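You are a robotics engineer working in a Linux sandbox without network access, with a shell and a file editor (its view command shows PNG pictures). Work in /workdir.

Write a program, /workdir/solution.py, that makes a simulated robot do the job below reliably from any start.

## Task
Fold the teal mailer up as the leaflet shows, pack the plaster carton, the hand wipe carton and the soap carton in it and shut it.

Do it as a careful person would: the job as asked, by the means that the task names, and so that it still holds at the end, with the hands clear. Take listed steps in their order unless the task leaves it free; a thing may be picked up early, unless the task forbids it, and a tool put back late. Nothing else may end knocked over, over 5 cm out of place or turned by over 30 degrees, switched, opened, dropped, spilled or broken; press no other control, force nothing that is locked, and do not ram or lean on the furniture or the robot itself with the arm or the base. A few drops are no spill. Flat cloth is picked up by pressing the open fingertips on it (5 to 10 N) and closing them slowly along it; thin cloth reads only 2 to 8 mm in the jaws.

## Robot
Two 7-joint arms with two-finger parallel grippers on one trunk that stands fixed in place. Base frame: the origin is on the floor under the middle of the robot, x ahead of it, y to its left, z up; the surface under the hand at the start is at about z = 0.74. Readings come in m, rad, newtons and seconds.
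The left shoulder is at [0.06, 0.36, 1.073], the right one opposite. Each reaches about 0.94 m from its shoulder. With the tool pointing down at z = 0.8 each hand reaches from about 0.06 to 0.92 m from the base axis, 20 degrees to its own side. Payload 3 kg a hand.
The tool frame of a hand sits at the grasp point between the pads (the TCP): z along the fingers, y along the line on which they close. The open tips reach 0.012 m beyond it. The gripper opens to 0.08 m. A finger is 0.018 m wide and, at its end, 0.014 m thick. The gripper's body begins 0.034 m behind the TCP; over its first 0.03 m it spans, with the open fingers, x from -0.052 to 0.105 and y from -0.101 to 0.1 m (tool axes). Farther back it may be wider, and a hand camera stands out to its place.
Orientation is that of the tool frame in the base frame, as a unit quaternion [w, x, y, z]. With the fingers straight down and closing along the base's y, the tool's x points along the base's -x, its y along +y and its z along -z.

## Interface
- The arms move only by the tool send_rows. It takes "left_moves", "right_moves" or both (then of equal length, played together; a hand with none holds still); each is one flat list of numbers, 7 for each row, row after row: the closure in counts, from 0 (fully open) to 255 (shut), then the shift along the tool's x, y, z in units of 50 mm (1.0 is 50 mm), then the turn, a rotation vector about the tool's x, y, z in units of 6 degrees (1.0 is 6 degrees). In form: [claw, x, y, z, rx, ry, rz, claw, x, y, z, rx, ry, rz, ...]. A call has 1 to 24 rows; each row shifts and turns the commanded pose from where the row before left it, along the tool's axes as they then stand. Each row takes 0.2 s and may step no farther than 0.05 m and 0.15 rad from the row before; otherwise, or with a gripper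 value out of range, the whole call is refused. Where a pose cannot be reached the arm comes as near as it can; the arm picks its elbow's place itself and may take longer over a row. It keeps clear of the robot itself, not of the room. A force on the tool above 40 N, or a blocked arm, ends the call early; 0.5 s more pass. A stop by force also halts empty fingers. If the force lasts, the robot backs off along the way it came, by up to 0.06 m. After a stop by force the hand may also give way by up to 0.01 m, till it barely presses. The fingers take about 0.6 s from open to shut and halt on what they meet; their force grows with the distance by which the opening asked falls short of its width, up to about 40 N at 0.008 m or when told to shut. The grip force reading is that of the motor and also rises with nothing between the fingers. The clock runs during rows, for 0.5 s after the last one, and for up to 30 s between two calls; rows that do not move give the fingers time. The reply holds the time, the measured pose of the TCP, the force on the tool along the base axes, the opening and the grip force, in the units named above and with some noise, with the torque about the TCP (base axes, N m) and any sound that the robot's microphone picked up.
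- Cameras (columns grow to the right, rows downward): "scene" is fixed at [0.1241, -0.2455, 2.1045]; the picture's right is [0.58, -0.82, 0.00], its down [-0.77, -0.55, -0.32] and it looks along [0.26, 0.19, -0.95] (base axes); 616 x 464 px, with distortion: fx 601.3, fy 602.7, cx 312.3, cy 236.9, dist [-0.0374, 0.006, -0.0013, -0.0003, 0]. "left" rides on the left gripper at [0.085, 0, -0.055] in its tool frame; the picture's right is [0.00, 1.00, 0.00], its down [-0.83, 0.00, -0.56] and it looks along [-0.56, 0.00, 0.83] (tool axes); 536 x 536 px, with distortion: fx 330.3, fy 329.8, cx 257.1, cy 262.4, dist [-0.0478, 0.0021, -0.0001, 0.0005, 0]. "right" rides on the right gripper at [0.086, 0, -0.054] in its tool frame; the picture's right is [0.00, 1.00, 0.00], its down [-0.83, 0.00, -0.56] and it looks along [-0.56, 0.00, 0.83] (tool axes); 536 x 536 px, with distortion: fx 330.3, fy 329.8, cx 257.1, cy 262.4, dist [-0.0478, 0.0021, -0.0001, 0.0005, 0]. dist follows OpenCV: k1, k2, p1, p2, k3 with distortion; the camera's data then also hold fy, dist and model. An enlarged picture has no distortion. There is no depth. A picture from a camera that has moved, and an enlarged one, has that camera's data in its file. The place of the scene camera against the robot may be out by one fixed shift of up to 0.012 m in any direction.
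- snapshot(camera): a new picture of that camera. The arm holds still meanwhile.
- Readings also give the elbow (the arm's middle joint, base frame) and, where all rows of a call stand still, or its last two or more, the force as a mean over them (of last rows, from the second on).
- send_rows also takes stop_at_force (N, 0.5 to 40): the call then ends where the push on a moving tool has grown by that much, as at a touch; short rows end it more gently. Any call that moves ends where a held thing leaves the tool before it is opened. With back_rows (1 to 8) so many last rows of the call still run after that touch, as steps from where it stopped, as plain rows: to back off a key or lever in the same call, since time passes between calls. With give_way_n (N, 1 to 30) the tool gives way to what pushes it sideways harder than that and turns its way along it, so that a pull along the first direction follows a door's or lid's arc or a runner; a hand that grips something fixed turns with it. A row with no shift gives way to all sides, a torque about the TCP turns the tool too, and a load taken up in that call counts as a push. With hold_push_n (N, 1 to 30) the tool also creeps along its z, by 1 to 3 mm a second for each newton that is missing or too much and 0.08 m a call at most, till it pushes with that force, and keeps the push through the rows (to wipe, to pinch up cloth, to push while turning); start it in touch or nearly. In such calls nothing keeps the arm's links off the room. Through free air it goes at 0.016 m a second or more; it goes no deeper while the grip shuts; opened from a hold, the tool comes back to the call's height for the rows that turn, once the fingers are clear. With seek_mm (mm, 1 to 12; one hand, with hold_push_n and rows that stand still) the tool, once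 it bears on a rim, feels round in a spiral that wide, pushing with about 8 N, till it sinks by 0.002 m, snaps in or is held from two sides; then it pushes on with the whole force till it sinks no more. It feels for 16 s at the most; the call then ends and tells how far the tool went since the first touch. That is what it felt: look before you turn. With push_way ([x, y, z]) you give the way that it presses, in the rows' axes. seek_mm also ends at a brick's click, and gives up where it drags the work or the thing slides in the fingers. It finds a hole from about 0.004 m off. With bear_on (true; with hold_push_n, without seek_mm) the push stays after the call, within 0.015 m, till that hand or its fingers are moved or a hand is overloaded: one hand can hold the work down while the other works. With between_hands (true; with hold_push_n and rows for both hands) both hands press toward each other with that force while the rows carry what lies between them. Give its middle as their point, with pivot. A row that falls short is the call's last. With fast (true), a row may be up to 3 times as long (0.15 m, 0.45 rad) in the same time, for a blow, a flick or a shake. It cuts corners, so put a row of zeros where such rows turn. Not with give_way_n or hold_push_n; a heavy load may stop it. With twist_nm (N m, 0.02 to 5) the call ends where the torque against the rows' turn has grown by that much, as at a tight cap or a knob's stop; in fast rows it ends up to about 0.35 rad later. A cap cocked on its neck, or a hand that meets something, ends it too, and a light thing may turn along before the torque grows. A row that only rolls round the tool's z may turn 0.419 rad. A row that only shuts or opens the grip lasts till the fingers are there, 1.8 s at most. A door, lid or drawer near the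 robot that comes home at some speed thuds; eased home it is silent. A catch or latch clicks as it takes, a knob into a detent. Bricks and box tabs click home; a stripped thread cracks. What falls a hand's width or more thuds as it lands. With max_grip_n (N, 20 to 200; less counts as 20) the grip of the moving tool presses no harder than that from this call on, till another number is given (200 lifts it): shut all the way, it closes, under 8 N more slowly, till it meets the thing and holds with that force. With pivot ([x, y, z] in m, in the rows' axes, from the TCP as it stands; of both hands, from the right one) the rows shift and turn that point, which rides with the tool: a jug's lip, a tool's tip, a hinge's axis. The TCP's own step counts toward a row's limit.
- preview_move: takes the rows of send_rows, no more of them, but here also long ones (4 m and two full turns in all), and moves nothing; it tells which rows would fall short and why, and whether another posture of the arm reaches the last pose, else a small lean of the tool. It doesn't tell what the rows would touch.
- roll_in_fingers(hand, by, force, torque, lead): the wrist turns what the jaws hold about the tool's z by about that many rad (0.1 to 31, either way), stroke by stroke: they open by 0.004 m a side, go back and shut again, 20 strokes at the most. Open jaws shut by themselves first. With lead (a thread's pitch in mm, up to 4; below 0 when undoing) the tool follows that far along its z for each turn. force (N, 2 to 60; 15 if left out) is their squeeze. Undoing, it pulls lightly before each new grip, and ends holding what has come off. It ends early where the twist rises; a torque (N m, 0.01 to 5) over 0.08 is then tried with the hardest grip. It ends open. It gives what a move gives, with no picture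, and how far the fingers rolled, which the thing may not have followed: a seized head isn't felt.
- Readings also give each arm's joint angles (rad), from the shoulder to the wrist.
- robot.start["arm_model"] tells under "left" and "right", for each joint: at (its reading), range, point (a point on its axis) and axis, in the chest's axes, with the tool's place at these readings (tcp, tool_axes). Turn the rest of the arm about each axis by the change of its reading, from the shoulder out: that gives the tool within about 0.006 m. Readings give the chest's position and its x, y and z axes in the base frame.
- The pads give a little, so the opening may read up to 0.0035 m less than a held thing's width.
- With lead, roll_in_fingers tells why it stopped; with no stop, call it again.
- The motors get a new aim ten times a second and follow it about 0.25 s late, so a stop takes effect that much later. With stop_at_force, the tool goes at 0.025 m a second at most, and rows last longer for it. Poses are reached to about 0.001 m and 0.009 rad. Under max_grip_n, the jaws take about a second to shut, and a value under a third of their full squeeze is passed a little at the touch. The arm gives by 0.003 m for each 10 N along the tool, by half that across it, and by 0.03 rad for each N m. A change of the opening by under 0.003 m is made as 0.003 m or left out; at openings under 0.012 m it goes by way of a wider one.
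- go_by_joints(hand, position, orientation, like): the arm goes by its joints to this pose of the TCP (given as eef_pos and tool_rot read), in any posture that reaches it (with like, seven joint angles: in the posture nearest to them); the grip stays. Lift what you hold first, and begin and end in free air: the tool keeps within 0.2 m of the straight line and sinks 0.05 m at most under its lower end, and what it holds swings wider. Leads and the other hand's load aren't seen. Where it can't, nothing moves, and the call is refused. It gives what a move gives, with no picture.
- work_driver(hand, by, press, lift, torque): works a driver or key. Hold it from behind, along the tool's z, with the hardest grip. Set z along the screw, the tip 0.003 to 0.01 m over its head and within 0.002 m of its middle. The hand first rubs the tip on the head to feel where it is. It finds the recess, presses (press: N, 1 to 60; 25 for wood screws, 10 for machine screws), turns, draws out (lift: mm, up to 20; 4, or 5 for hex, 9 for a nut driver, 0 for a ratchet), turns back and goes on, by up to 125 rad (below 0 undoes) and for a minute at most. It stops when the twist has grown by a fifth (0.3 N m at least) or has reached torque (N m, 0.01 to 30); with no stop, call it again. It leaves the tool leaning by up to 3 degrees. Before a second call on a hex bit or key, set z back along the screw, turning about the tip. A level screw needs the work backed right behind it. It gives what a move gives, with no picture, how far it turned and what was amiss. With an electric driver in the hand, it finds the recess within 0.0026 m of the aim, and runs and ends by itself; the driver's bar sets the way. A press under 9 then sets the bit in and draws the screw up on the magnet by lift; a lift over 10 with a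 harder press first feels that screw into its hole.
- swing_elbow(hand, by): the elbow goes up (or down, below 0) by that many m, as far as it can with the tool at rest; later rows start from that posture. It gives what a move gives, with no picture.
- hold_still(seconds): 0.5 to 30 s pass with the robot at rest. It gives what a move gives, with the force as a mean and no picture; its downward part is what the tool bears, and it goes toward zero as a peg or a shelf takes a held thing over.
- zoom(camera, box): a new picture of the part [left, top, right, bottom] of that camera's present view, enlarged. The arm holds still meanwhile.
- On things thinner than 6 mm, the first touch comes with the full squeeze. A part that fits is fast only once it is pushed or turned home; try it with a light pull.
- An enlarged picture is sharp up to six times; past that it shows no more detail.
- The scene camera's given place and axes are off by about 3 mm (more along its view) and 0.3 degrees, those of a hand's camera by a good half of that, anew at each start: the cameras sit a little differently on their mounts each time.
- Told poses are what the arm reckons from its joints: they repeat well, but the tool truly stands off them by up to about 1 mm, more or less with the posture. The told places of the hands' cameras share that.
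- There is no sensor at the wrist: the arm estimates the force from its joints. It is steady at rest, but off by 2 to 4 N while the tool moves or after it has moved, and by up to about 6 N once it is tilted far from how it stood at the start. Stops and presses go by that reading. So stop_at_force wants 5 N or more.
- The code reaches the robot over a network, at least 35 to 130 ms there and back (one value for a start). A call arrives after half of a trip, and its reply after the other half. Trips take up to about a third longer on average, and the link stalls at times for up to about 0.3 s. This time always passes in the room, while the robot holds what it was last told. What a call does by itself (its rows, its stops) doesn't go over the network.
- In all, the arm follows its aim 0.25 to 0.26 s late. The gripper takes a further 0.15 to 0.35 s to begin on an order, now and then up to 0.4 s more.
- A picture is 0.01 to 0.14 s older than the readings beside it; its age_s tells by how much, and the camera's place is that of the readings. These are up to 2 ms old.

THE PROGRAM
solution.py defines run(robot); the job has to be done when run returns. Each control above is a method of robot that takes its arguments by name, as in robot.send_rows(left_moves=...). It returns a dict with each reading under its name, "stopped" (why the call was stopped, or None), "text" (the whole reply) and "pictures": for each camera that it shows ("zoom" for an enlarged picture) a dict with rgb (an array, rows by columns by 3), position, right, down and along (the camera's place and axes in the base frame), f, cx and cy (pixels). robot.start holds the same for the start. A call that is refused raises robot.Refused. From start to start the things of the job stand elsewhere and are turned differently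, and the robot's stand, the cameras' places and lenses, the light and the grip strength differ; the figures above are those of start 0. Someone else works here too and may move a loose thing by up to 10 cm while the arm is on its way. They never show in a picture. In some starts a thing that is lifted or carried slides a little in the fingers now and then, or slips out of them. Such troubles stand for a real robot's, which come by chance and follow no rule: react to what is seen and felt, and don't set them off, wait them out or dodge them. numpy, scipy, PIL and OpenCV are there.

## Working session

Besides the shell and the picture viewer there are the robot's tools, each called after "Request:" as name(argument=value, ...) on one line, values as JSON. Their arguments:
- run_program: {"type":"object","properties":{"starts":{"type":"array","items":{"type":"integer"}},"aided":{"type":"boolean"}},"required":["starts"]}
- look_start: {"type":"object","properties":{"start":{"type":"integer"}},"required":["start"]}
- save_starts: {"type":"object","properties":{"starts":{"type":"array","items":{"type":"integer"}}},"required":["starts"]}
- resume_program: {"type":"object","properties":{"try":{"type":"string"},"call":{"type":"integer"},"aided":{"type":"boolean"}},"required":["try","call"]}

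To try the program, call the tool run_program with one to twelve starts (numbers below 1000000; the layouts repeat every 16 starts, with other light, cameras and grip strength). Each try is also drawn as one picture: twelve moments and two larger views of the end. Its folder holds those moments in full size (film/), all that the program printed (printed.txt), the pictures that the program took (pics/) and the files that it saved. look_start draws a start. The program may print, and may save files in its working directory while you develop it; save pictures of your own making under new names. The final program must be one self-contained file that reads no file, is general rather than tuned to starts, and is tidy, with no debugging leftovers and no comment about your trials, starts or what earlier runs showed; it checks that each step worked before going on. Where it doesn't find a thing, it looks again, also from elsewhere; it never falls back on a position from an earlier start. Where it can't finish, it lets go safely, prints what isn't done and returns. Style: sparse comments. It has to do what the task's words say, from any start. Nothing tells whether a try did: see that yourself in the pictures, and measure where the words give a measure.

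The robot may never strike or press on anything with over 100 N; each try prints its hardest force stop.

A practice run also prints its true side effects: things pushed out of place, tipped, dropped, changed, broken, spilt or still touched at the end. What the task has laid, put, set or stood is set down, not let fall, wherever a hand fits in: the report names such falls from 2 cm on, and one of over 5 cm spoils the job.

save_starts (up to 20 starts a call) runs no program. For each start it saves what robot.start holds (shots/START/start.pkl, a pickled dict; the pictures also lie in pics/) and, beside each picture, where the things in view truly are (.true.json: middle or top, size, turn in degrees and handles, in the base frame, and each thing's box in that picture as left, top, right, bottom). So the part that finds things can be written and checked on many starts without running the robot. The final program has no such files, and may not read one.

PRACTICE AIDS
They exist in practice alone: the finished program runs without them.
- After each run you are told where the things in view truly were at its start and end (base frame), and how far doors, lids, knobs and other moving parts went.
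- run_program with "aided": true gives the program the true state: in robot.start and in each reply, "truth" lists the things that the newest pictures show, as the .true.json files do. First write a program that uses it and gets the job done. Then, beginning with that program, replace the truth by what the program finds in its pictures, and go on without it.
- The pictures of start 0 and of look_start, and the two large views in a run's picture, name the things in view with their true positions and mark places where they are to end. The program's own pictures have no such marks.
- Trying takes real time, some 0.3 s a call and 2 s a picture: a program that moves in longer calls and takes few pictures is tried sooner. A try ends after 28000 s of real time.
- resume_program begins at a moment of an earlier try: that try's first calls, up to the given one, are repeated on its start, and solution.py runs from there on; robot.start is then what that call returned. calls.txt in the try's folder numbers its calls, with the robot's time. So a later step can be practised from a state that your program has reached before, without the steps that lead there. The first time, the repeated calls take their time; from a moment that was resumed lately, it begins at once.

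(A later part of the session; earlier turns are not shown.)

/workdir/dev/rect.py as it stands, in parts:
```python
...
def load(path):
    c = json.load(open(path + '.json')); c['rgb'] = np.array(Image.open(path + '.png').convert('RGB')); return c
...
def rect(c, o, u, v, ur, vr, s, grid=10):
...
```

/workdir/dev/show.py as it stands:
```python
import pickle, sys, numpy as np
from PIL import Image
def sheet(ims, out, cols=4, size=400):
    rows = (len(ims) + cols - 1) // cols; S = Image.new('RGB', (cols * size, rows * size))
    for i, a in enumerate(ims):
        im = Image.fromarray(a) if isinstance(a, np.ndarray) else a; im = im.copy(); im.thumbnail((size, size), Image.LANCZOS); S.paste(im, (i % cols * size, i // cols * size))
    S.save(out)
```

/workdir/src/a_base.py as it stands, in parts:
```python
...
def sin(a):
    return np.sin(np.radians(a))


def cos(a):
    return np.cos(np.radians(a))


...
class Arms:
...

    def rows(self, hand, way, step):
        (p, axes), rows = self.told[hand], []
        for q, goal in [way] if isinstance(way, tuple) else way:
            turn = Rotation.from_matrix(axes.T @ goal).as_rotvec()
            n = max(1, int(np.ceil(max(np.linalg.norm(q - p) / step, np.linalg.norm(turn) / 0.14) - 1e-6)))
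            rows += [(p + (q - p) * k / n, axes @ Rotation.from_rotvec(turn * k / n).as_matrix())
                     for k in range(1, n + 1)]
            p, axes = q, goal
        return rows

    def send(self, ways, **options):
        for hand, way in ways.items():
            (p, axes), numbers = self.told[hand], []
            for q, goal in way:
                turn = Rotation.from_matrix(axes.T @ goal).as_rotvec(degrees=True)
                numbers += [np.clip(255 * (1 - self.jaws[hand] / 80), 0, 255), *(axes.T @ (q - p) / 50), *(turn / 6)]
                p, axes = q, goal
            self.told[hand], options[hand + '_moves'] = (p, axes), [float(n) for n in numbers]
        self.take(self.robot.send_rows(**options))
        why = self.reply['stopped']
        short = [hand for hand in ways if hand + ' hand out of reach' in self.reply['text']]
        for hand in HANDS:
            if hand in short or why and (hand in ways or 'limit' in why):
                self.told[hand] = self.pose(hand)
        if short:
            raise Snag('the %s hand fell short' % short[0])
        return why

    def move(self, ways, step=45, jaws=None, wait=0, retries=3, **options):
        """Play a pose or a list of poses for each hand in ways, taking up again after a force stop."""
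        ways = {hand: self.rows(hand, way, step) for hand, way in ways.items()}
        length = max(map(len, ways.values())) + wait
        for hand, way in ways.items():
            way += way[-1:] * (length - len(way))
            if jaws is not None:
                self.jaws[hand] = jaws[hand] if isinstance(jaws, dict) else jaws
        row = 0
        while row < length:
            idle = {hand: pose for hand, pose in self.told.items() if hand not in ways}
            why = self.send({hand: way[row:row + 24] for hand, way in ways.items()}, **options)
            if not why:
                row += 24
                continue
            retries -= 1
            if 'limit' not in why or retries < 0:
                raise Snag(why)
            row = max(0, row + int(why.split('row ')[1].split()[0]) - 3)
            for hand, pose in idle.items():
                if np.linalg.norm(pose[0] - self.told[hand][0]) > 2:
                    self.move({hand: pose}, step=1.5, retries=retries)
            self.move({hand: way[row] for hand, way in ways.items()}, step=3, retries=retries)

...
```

View /workdir/tmp/a.png

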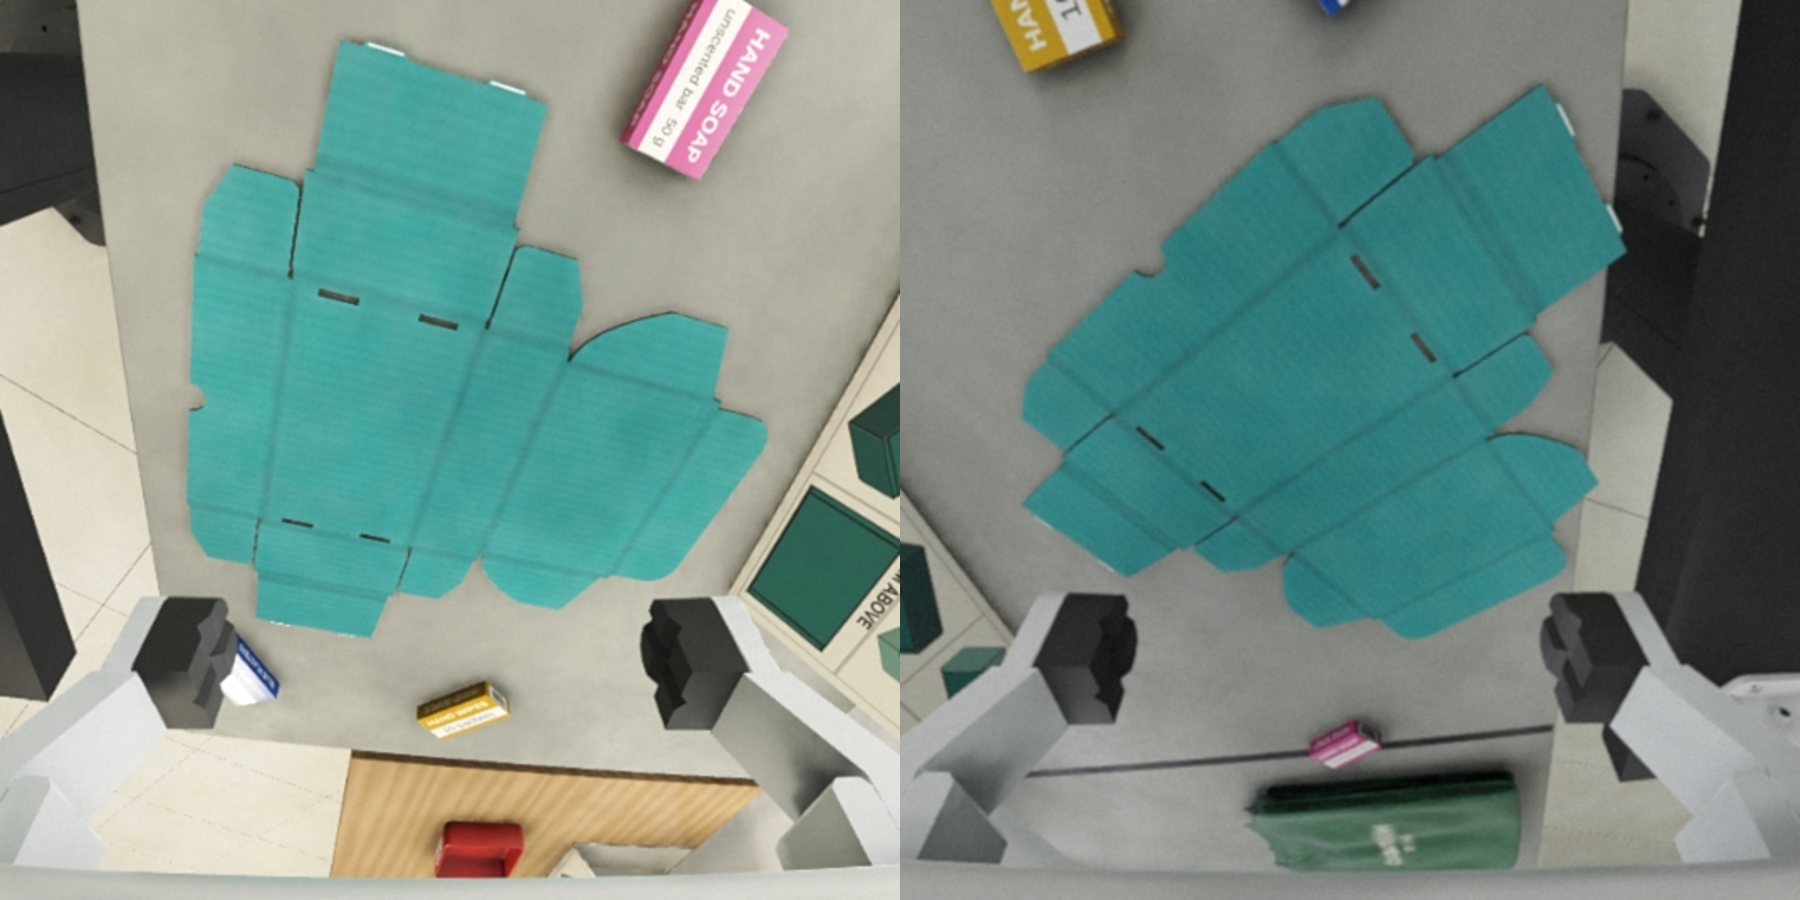

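```bash
cd /workdir && ls runs/06[1358]*/pics | head -60; ls runs/068_start13/film
```

```text
runs/061_start13/pics:
252_scene.json
252_scene.png
267_scene.json
267_scene.png
270_scene.json
270_scene.png
283_scene.json
283_scene.png
288_scene.json
288_scene.png
291_scene.json
291_scene.png
300_scene.json
300_scene.png

runs/063_start13/pics:
270_scene.json
270_scene.png
271_scene.json
271_scene.png
276_scene.json
276_scene.png
302_scene.json
302_scene.png
309_scene.json
309_scene.png
323_scene.json
323_scene.png
330_scene.json
330_scene.png
345_scene.json
345_scene.png

runs/065_start13/pics:
303_scene.json
303_scene.png
304_scene.json
304_scene.png
313_scene.json
313_scene.png
327_scene.json
327_scene.png
334_scene.json
334_scene.png
349_scene.json
349_scene.png
352_scene.json
352_scene.png
357_scene.json
357_scene.png
368_scene.json
368_scene.png

runs/068_start13/pics:
360_scene.json
360_scene.png
361_scene.json
361_scene.png
366_scene.json
00_527s.png
01_539s.png
02_539s.png
03_539s.png
04_539s.png
05_547s.png
06_547s.png
07_577s.png
08_577s.png
09_577s.png
10_577s.png
11_588s.png
```

View /workdir/runs/068_start13/film.png

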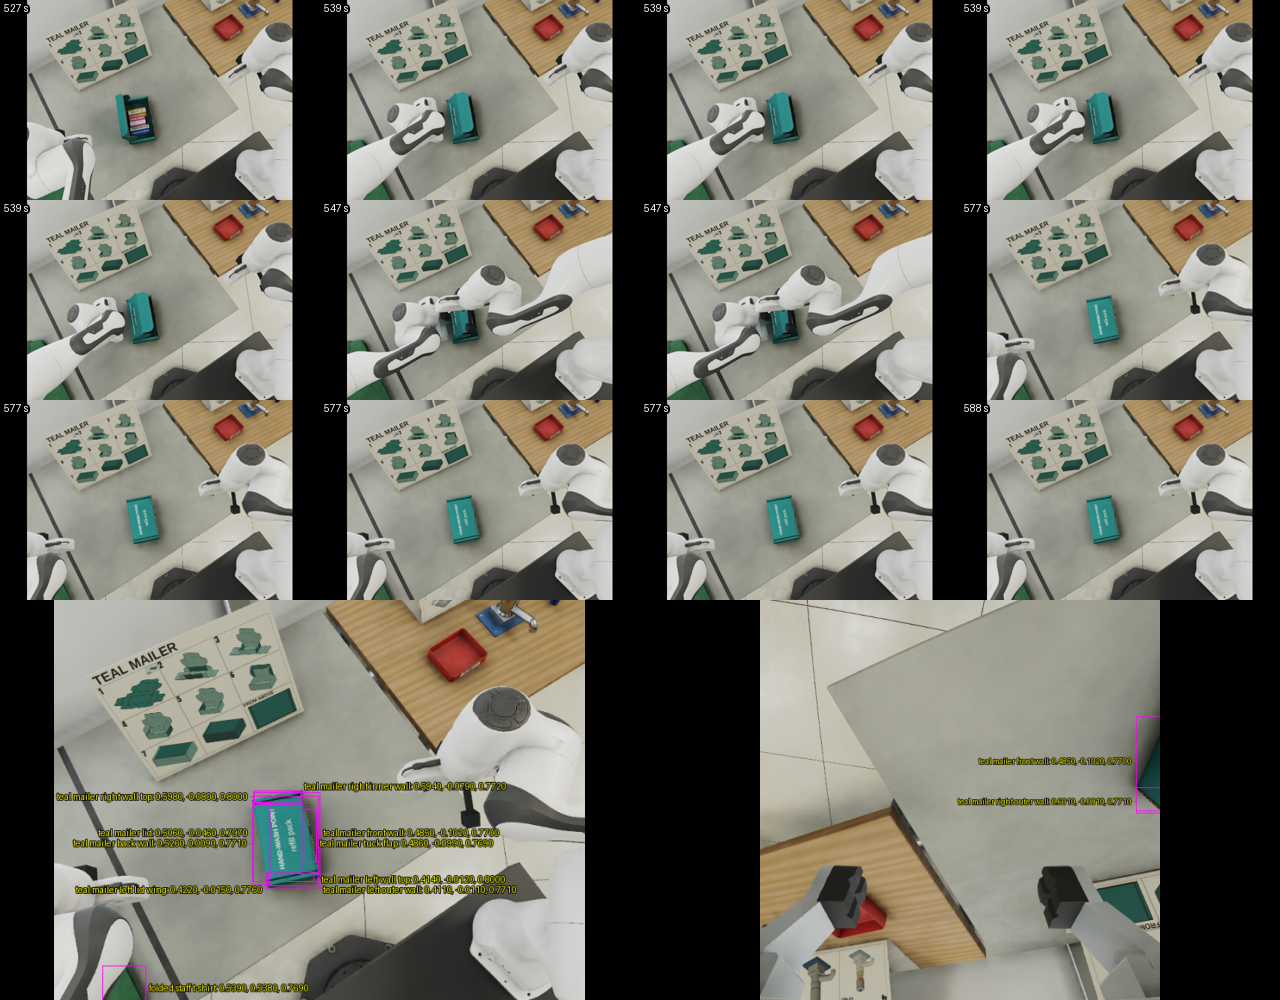

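```bash
cd /workdir && for f in e17 e18 e19 e22 e23 e24 e25 e26 e27 e28; do echo "## $f"; cat dev/$f.py; done; cat runs/068_start13/printed.txt | cut -c1-200 | tail -25
```

```text
## e17
def run(robot):
    b = Bot(robot); F = retruth(b)
    def cyc(G):
        def at(a): return onface(G, a, 45, 30)
        def fwd(hold):
            b.go(right=[at(a) for a in (70, 80, 90, 100, 110, 120, 130, 134, 138, 140)], wait=hold); stat(b, F, 'fwd', ['right'])
            b.go(right=[at(a) for a in range(130, 55, -12)] + [edge(G, -45, 45, 28)]); stat(b, F, 'off', ['right'])
        fwd(28)
        b.go(right=[edge(G, -45, 70, 28), edge(G, 15, 70, 20), edge(G, 15, 40, 15)])
        b.go(right=edge(G, -18, 40, 15), step=0.004); stat(b, F, 'rev', ['right'])
        b.go(right=[edge(G, 15, 40, 15), edge(G, 15, 70, 20), edge(G, -50, 70, 28), edge(G, -45, 45, 28)]); stat(b, F, 'off', ['right'])
        fwd(0)
    raise_flap(b, F, 'left', 'right', sub(F, 22, -59, 0), 58, 72, 140, cyc)
    F = retruth(b)
    raise_flap(b, F, 'right', 'left', sub(F, 0, 231.6, 180), 52, 56, 116)
    F = retruth(b)
    op_back(b, F); op_zpush(b, F); b.snap('scene')
## e18
def run(robot):
    b = Bot(robot); F = retruth(b)
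    def test(tag, x, y, R, back=0):
        F = retruth(b); G = sub(F, x, -59, 0)
        b.go(right=edge(G, -88, 110), claw=255); b.go(left=corner(F, (x, y, 110), R), claw=255)
        b.go(right=edge(G, -64, 0.3)); b.snap('scene')
        b.go(left=corner(F, (x, y, 7), R)); b.go(left=corner(F, (x, y + back, -5), R), step=0.002); stat(b, F, tag + ' press', ['left'])
        b.go(left=b.cmd['left'], wait=5); stat(b, F, 'still', ['left'])
        b.go(right=edge(G, -52, 0.3), step=0.002); stat(b, F, 'load6')
        b.go(right=edge(G, -48, 0.3), step=0.002); stat(b, F, 'load10')
        b.go(right=edge(G, -64, 2), step=0.004); up(b, left=120, right=120)
    test('A', 22, 10, HOLD)
    test('B', 22, 10, HOLD, 3)
    test('C', 22, 10, rz(20) @ ry(6) @ rx(-15) @ rz(180) @ BASE)
    test('D', 22, 10, rz(-15) @ ry(-8) @ rx(-28) @ rz(180) @ BASE)
## e19
def run(robot):
    b = Bot(robot); F = retruth(b)
    carton(b, 'left', 'soap carton', (0.42, 0.33))
    op_cage(b, F, (0.51, -0.09), -20)
    op_tuck(b, retruth(b))
    op_front(b, retruth(b))
    op_back(b, retruth(b))
    op_turn(b, retruth(b), (0.50, -0.06), -90); b.snap('scene')
## e22
def op_side2(b, F, s):
    h, H = side_hand(s)
    def at(a): return lead(F, s, -123 * cd(a), 123 * sd(a) - 15, 20)
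    b.go(**{h: [lead(F, s, -125, 90, 20), at(33)]})
    b.go(**{h: [at(a) for a in np.linspace(33, 88, 8)]}); stat(b, F, 'up', [h])
    def roll(f, o): return lead(F, s, 3 + 49 * sd(f), 61 + 49 * cd(f), np.interp(f, [0, 45], [20, 0]), o)
    b.go(**{h: [roll(f, 0) for f in (10, 20, 30, 45)]})
    b.go(**{h: [roll(45, o) for o in (12, 24, 36, 46)]}, claw=jaw(46), wait=2)
    b.go(**{h: [roll(f, 46) for f in (55, 65, 75, 85)]}); stat(b, F, 85, [h])
    for z in (44, 34, 24):
        b.go(**{h: lead(F, s, 52, z, 0, 46)}, step=0.004, tries=0); stat(b, F, z, [h])
        if b.last['stopped'] or b.force(h)[2] > 25: return
    for o in (30, 18):
        b.go(**{h: lead(F, s, o + 14 - 2 - (o - 10) * 0.17, 24, 0, o)}, claw=jaw(o), wait=1); stat(b, F, o, [h])
    for z in (16, 12, 9):
        b.go(**{h: lead(F, s, 27.5, z, 0, 18)}, step=0.002, tries=0); stat(b, F, z, [h])
        if b.last['stopped'] or b.force(h)[2] > 25: break
    b.go(**{h: lead(F, s, 22.4, z, 0, 10)}, claw=255, wait=3); stat(b, F, 'shut', [h])
    b.go(**{h: lead(F, s, 28.4, z, 0, 22)}, claw=jaw(22), wait=3); stat(b, F, 'open', [h])
    b.go(**{h: lead(F, s, 28.4, 110, 0, 22)}); stat(b, F, 'away', [h])
def run(robot):
    b = Bot(robot); F = retruth(b); b.claw['left'] = 255
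    op_side2(b, F, 1); b.snap('scene'); stat(b, F, 'end')
## e23
def run(robot):
    b = Bot(robot); F = retruth(b); b.claw['left'] = 255; b.claw['right'] = jaw(18); s = 1; h = 'right'
    b.cmd[h] = (b.cmd[h][0] - [0, 0, 0.006], b.cmd[h][1]); b.cmd[h] = b.pose(h)
    stat(b, F, 'start')
    p, R = b.cmd['left']
    for d in (5, 10, 14):
        b.go(left=(p + F.R @ [0, -d / 1000, 0.002], F.R @ rx(d) @ F.R.T @ R), step=0.003); stat(b, F, d)
    p, R = b.cmd[h]; p = p - [0, 0, 0.008]
    b.go(right=(p - [0, 0, 0.003], R), step=0.002); stat(b, F, 'press', [h])
    for k in range(3):
        for o in (28, 14):
            b.go(right=(p - [0, 0, 0.003 + 0.001 * k] + F.R @ [-(o - 18) / 2000, 0, 0], R), claw=jaw(o), wait=4); stat(b, F, o, [h])
    b.last = b.r.hold_still(seconds=8); stat(b, F, 'dwell', [h])
    b.go(right=(p - [0, 0, 0.005] + F.R @ [0.004, 0, 0], R), claw=255, wait=4); stat(b, F, 'shut', [h])
## e24
def run(robot):
    b = Bot(robot); F = retruth(b); b.claw['left'] = 255; b.claw['right'] = 255; s = 1; h = 'right'
    p, R = b.pose(h); p = p - [0, 0, 0.005]
    b.cmd[h] = p, R
    def at(o, dz): return p - [0, 0, dz / 1000], R
    b.go(right=at(14, 0), claw=jaw(14), wait=4); stat(b, F, 'open', [h])
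    for dz in (2, 4, 6, 8):
        b.go(right=at(14, dz), step=0.002, wait=2); stat(b, F, dz, [h])
    b.go(right=at(9, 8), claw=255, wait=4); stat(b, F, 'shut', [h])
    b.go(right=at(24, 6), claw=jaw(26), wait=4); stat(b, F, 'open', [h])
    b.go(right=at(24, -80), step=0.01); stat(b, F, 'away', [h])
## e25
def run(robot):
    b = Bot(robot); up(b, right=275); home(b, 'left'); home(b, 'right')
    F = retruth(b); H = 'right'; a = 87.4
    hop(b, H, held(F, -1, a, r=110), z=200, claw=jaw(40)); b.go(**{H: held(F, -1, a)}, step=0.02)
    b.go(**{H: held(F, -1, a)}, claw=255, wait=3); b.go(**{H: held(F, -1, a, dz=-3)}, step=0.002); b.snap('scene')
    op_ears(b, F, -1, a, a); sw(b); op_side1(b, F, -1, a); sw(b); op_side2(b, F, -1); b.snap('scene'); sw(b)
## e26
def run(robot):
    b = Bot(robot); F = retruth(b); b.cmd['right'] = (b.cmd['right'][0] - [0, 0, 0.002], b.cmd['right'][1]); b.claw['right'] = 255; b.claw['left'] = jaw(46)
    op_click(b, F, -1); b.snap('scene')
    op_wing(b, F, -1, 87.4 + now(b, 'lid', -26)); hop(b, 'left', F.at(-300, -70, 200), z=200)
    drop_front(b, F, -1); hop(b, 'right', F.at(280, -70, 200), z=200); F = retruth(b)
    grab_front(b, F, 1); b.snap('scene'); op_wing(b, F, 1, 87.4 + now(b, 'lid', -26)); hop(b, 'right', F.at(280, -70, 200), z=200); b.snap('scene')
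## e27
def run(robot):
    b = Bot(robot)
    F = retruth(b); grab_front(b, F, -1); op_wing(b, F, -1); hop(b, 'left', F.at(-400, -20, 250), z=200)
    drop_front(b, F, -1); hop(b, 'right', F.at(400, -120, 250), z=200); F = retruth(b)
    grab_front(b, F, 1); op_wing(b, F, 1); hop(b, 'right', F.at(400, -120, 250), z=200)
    F = turn_box(b, F, 1, Frame((0.51, -0.03), -20)); drop_front(b, F, 1); hop(b, 'left', F.at(-100, 250, 275, xh=(-1, 0, 0)))
    F = retruth(b); op_close(b, F)
## e28
def run(robot):
    b = Bot(robot); op_close(b, retruth(b))
swing left -0.075 1.8 []
  sw 49 [-0.5  1.   0.9  2.  -0.6  0.5 -1.1] 46 [-2.4  0.9  2.1  2.7 -0.9  1.2  0.4]
swing right -0.016 0.9 []
  sw 49 [-0.5  1.   0.9  2.  -0.6  0.5 -1.2] 49 [-2.3  1.   2.1  2.7 -0.9  1.2  0.4]
ready l[13. 76. 34.] e0.5 F[ 1. -1.  1.] o0 r[ -1.   3. 226.] e2.1 F[ 0. -1. -3.] o42 F=89 B=91 Lid=26 T=47 lbe=90 lo=90 lt=86 li=93 ro=90 rt=82 ri=98 lw=89 M[-0.  0.  1.] 0 t0
  sw 49 [-0.4  1.   0.9  2.  -0.6  0.5 -1.1] 29 [-0.9  0.5  1.4  2.4 -0.4  0.3  1.1]
(133, 72, 32) l[13. 76. 34.] e0.5 F[ 2. -0.  1.] o0 r[ -1. -36. 151.] e2.0 F[ 1. -0.  0.] o42 Lid=45 T=67 M[-0.  0.  1.] 0 t0
(141, 116, 32) l[13. 78. 35.] e1.5 F[1. 3. 1.] o0 r[  0. -28. 121.] e2.9 F[ 1. -6.  1.] o42 Lid=55 T=110 M[1. 4. 1.] 0 t0
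(155, 114, 29) l[13. 78. 35.] e1.6 F[1. 4. 1.] o0 r[ -0. -35.  99.] e2.4 F[ 1. -5.  0.] o42 Lid=66 T=107 M[1. 4. 1.] 0 t0
(163, 104, 23) l[14. 77. 35.] e0.9 F[2. 2. 2.] o0 r[ -1. -40.  90.] e1.6 F[-0. -2.  0.] o42 Lid=69 T=102 M[1. 3. 1.] 0 t0
open r[ -1. -54.  80.] e1.5 F[-1.  0.  0.] o72 Lid=70 M[0. 1. 1.] 0 t0
near r[ -1. -65.  64.] e2.1 F[ 0.  1. -0.] o72 Lid=86 T=93 M[ 1. -2.  1.] 1 t0
shut r[ -0. -65.  57.] e1.6 F[ 0. -0.  2.] o72 Lid=91 T=88 M[ 1. -2.  1.] 1 t0
clear  M[ 1. -2.  1.] 1 t0
later  M[ 1. -2.  1.] 1 t0
```

```bash
cd /workdir && python3 - <<'E'
s = open('src/a_base.py').read()
old = s[s.index("    def rows(self, hand, way, step):"):s.index("    def send(self")]
new = '''    def rows(self, ways, step):
        """Cut the hands' ways into rows, so that they pass their poses together."""
        ways = {hand: [self.told[hand]] + ([way] if isinstance(way, tuple) else way) for hand, way in ways.items()}
        rows = {hand: [] for hand in ways}
        for leg in range(1, max(map(len, ways.values()))):
            legs = {}
            for hand, way in ways.items():
                (p, axes), (q, goal) = way[min(leg, len(way)) - 1], way[min(leg, len(way) - 1)]
                legs[hand] = p, axes, q - p, Rotation.from_matrix(axes.T @ goal).as_rotvec()
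            n = int(max(max(np.linalg.norm(shift) / step, np.linalg.norm(turn) / 0.14)
                        for _, _, shift, turn in legs.values()) - 1e-6) + 1
            for hand, (p, axes, shift, turn) in legs.items():
                rows[hand] += [(p + shift * k / n, axes @ Rotation.from_rotvec(turn * k / n).as_matrix())
                               for k in range(1, n + 1)]
        return rows

'''
s = s.replace(old, new).replace("ways = {hand: self.rows(hand, way, step) for hand, way in ways.items()}\n        length = max(map(len, ways.values())) + wait\n        for hand, way in ways.items():\n            way += way[-1:] * (length - len(way))", "ways = self.rows(ways, step)\n        for hand, way in ways.items():\n            way += way[-1:] * wait\n            length = len(way)")
open('src/a_base.py', 'w').write(s)
E
sed -n '/def move/,/def hop/p' src/a_base.py
python3 - <<'E'
import pickle, numpy as np, sys
sys.path.insert(0,'/workdir/dev')
from rect import *
L=pickle.load(open('/workdir/runs/070_start3/log.pkl','rb'))
m=[t for t in L[5]['truth'] if t['name']=='teal mailer'][0]
a=np.radians(m['yaw']); u=(np.cos(a),np.sin(a),0); v=(-np.sin(a),np.cos(a),0); o=(*m['centre'][:2],0.743)
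A=rect(L[5]['pic'],o,u,v,(-235,10),(-130,295),3.2,0); B=rect(L[6]['pic'],o,u,v,(-10,235),(-130,295),3.2,0)
im=Image.new('RGB',(A.width*2,A.height)); im.paste(A,(0,0)); im.paste(B,(A.width,0)); im.save('/workdir/tmp/a.png')
E
```

```text
    def move(self, ways, step=45, jaws=None, wait=0, retries=3, **options):
        """Play a pose or a list of poses for each hand in ways, taking up again after a force stop."""
        ways = self.rows(ways, step)
        for hand, way in ways.items():
            way += way[-1:] * wait
            length = len(way)
            if jaws is not None:
                self.jaws[hand] = jaws[hand] if isinstance(jaws, dict) else jaws
        row = 0
        while row < length:
            idle = {hand: pose for hand, pose in self.told.items() if hand not in ways}
            why = self.send({hand: way[row:row + 24] for hand, way in ways.items()}, **options)
            if not why:
                row += 24
                continue
            retries -= 1
            if 'limit' not in why or retries < 0:
                raise Snag(why)
            row = max(0, row + int(why.split('row ')[1].split()[0]) - 3)
            for hand, pose in idle.items():
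                if np.linalg.norm(pose[0] - self.told[hand][0]) > 2:
                    self.move({hand: pose}, step=1.5, retries=retries)
            self.move({hand: way[row] for hand, way in ways.items()}, step=3, retries=retries)

    def hop(self, goals, height=TRAVEL, **options):
```

View /workdir/tmp/a.png

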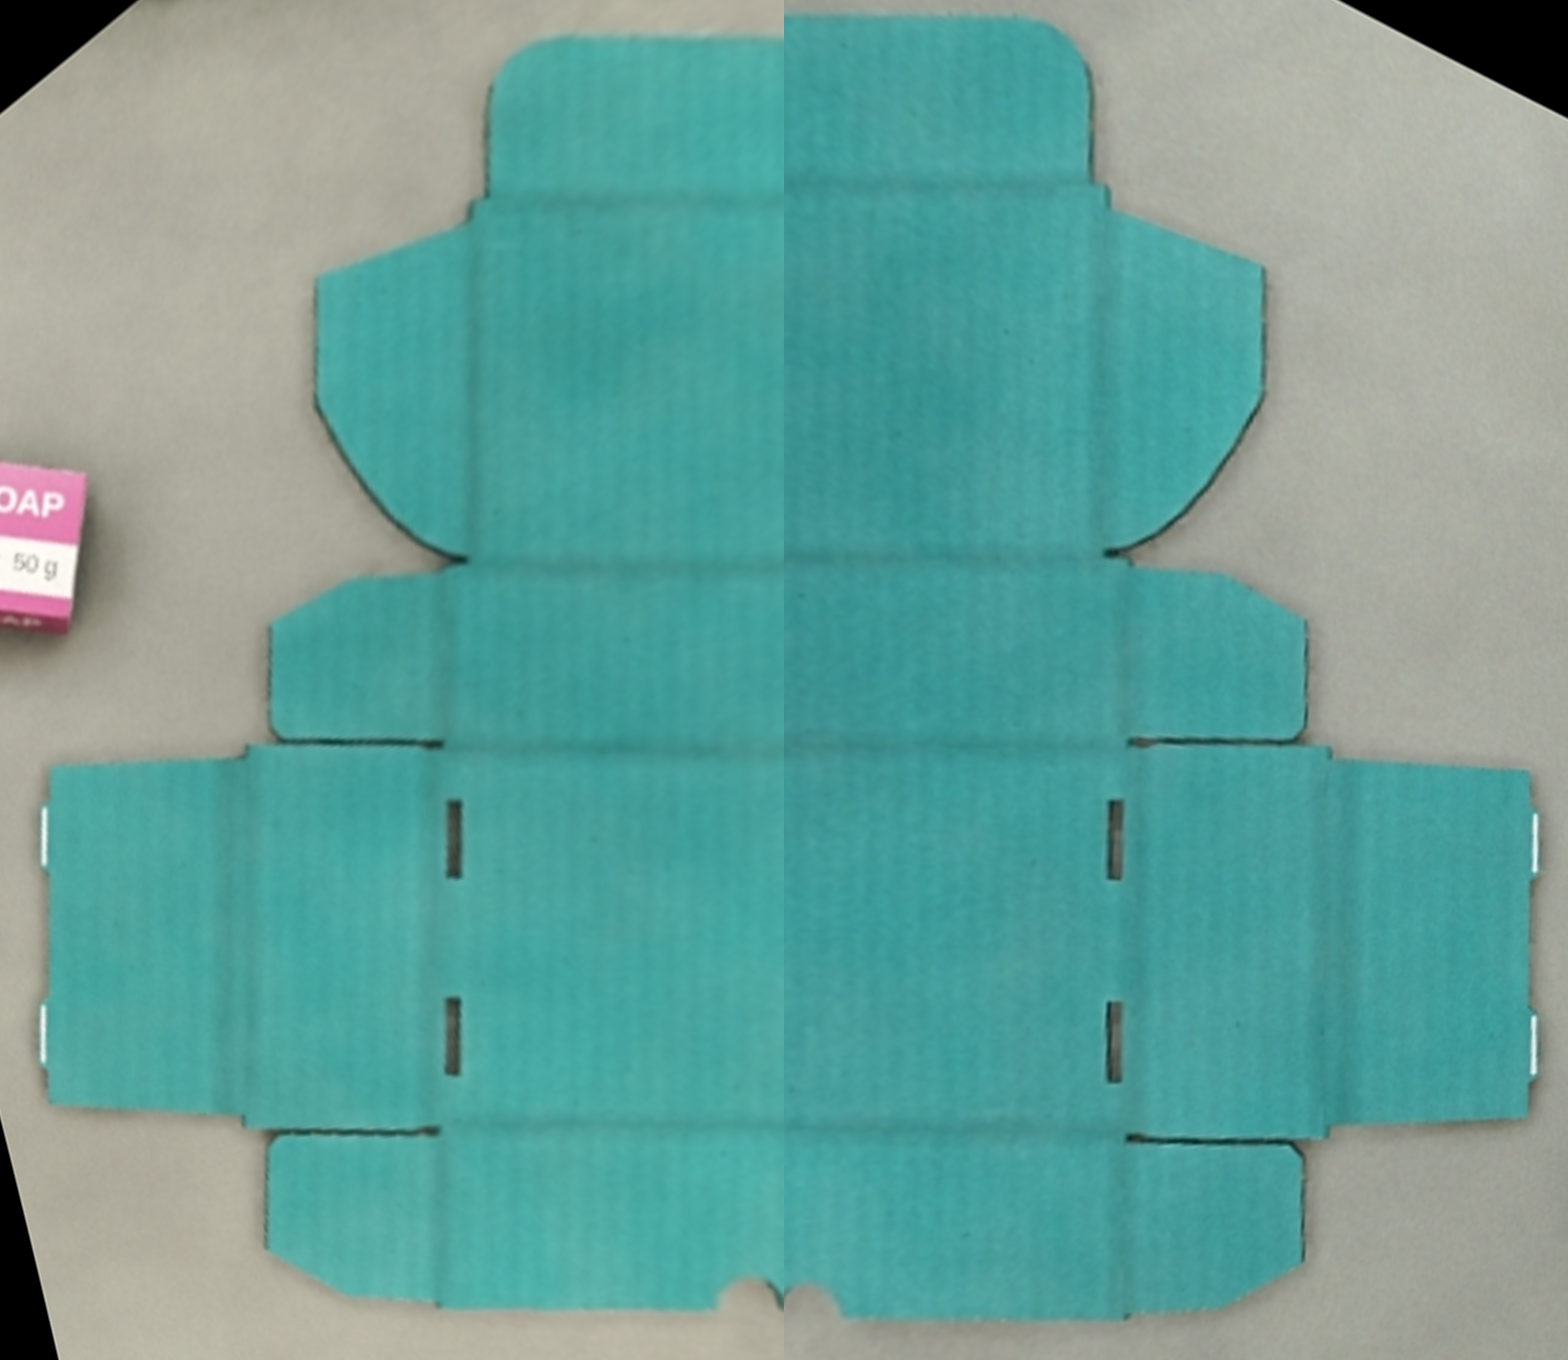

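```bash
cd /workdir && python3 - <<'E'
import pickle, numpy as np, sys, cv2
sys.path.insert(0,'/workdir/dev')
from rect import *
from show import sheet
ims=[]
for s in (0,3,6,10,15):
    L=pickle.load(open('/workdir/runs/070_start%d/log.pkl'%s,'rb'))
    for i in (0,1):
        pic=L[i]['pic']; rgb=pic['rgb'].astype(np.float32); T={t['name']:t for t in L[i]['truth']}
        hsv=cv2.cvtColor(rgb/255,cv2.COLOR_RGB2HSV)
        grey=np.median(rgb[(hsv[...,1]<0.3)&(hsv[...,2]>0.25)],0)
        w=rgb/grey*0.55; h=cv2.cvtColor(w.astype(np.float32),cv2.COLOR_RGB2HSV)
        o='%d %d f%.0f grey%s '%(s,i,pic['f'],grey.astype(int))
        for n,(lo,hi) in dict(teal=(168,195),blue=(205,240),yel=(38,60),pink=(305,345)).items():
            m=(h[...,0]>lo)&(h[...,0]<hi)&(h[...,1]>0.4)&(h[...,2]>.15)
            if m.sum()>100: o+=' %s h%s s%.2f v%.2f'%(n,np.percentile(h[m][:,0],[5,50,95]).round().astype(int),np.median(h[m][:,1]),np.median(h[m][:,2]))
        print(o)
        if s in (0,6,10,15):
            v=cv2.cvtColor(np.dstack([h[...,0],np.ones_like(h[...,0]),(h[...,1]>0.35)*(h[...,2]>.1)]).astype(np.float32),cv2.COLOR_HSV2RGB); ims.append((v*255).astype(np.uint8))
sheet(ims,'tmp/a.png',4,380)
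E
```

```text
0 0 f330 grey[157 164 159]  teal h[182 184 185] s0.59 v0.53 pink h[321 322 326] s0.46 v0.67
0 1 f330 grey[155 163 158]  teal h[181 184 185] s0.59 v0.50 blue h[219 220 222] s0.74 v0.59 yel h[45 47 48] s0.68 v0.68 pink h[328 332 337] s0.61 v0.35
3 0 f330 grey[183 180 164]  teal h[174 185 186] s0.58 v0.52 pink h[320 322 332] s0.51 v0.62
3 1 f330 grey[187 189 177]  teal h[177 185 186] s0.58 v0.52 blue h[220 221 223] s0.72 v0.56 yel h[46 48 49] s0.80 v0.66 pink h[321 323 338] s0.51 v0.59
6 0 f330 grey[153 151 143]  teal h[177 184 185] s0.60 v0.52 pink h[323 324 326] s0.46 v0.69
6 1 f330 grey[143 144 138]  teal h[178 185 186] s0.61 v0.52 blue h[221 223 225] s0.70 v0.58 yel h[42 45 46] s0.73 v0.69
10 0 f330 grey[181 181 171]  teal h[183 185 186] s0.59 v0.53 blue h[220 222 225] s0.57 v0.53 yel h[38 41 43] s0.55 v0.49 pink h[321 322 324] s0.45 v0.69
10 1 f330 grey[166 170 159]  teal h[178 184 186] s0.60 v0.53 blue h[220 221 224] s0.48 v0.65
15 0 f330 grey[154 162 157]  teal h[176 186 187] s0.60 v0.53 blue h[221 224 226] s0.77 v0.29 yel h[38 44 48] s0.71 v0.59 pink h[320 322 323] s0.47 v0.67
15 1 f330 grey[143 150 147]  teal h[174 185 186] s0.61 v0.52 blue h[219 221 223] s0.57 v0.56 yel h[45 47 48] s0.69 v0.65
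```

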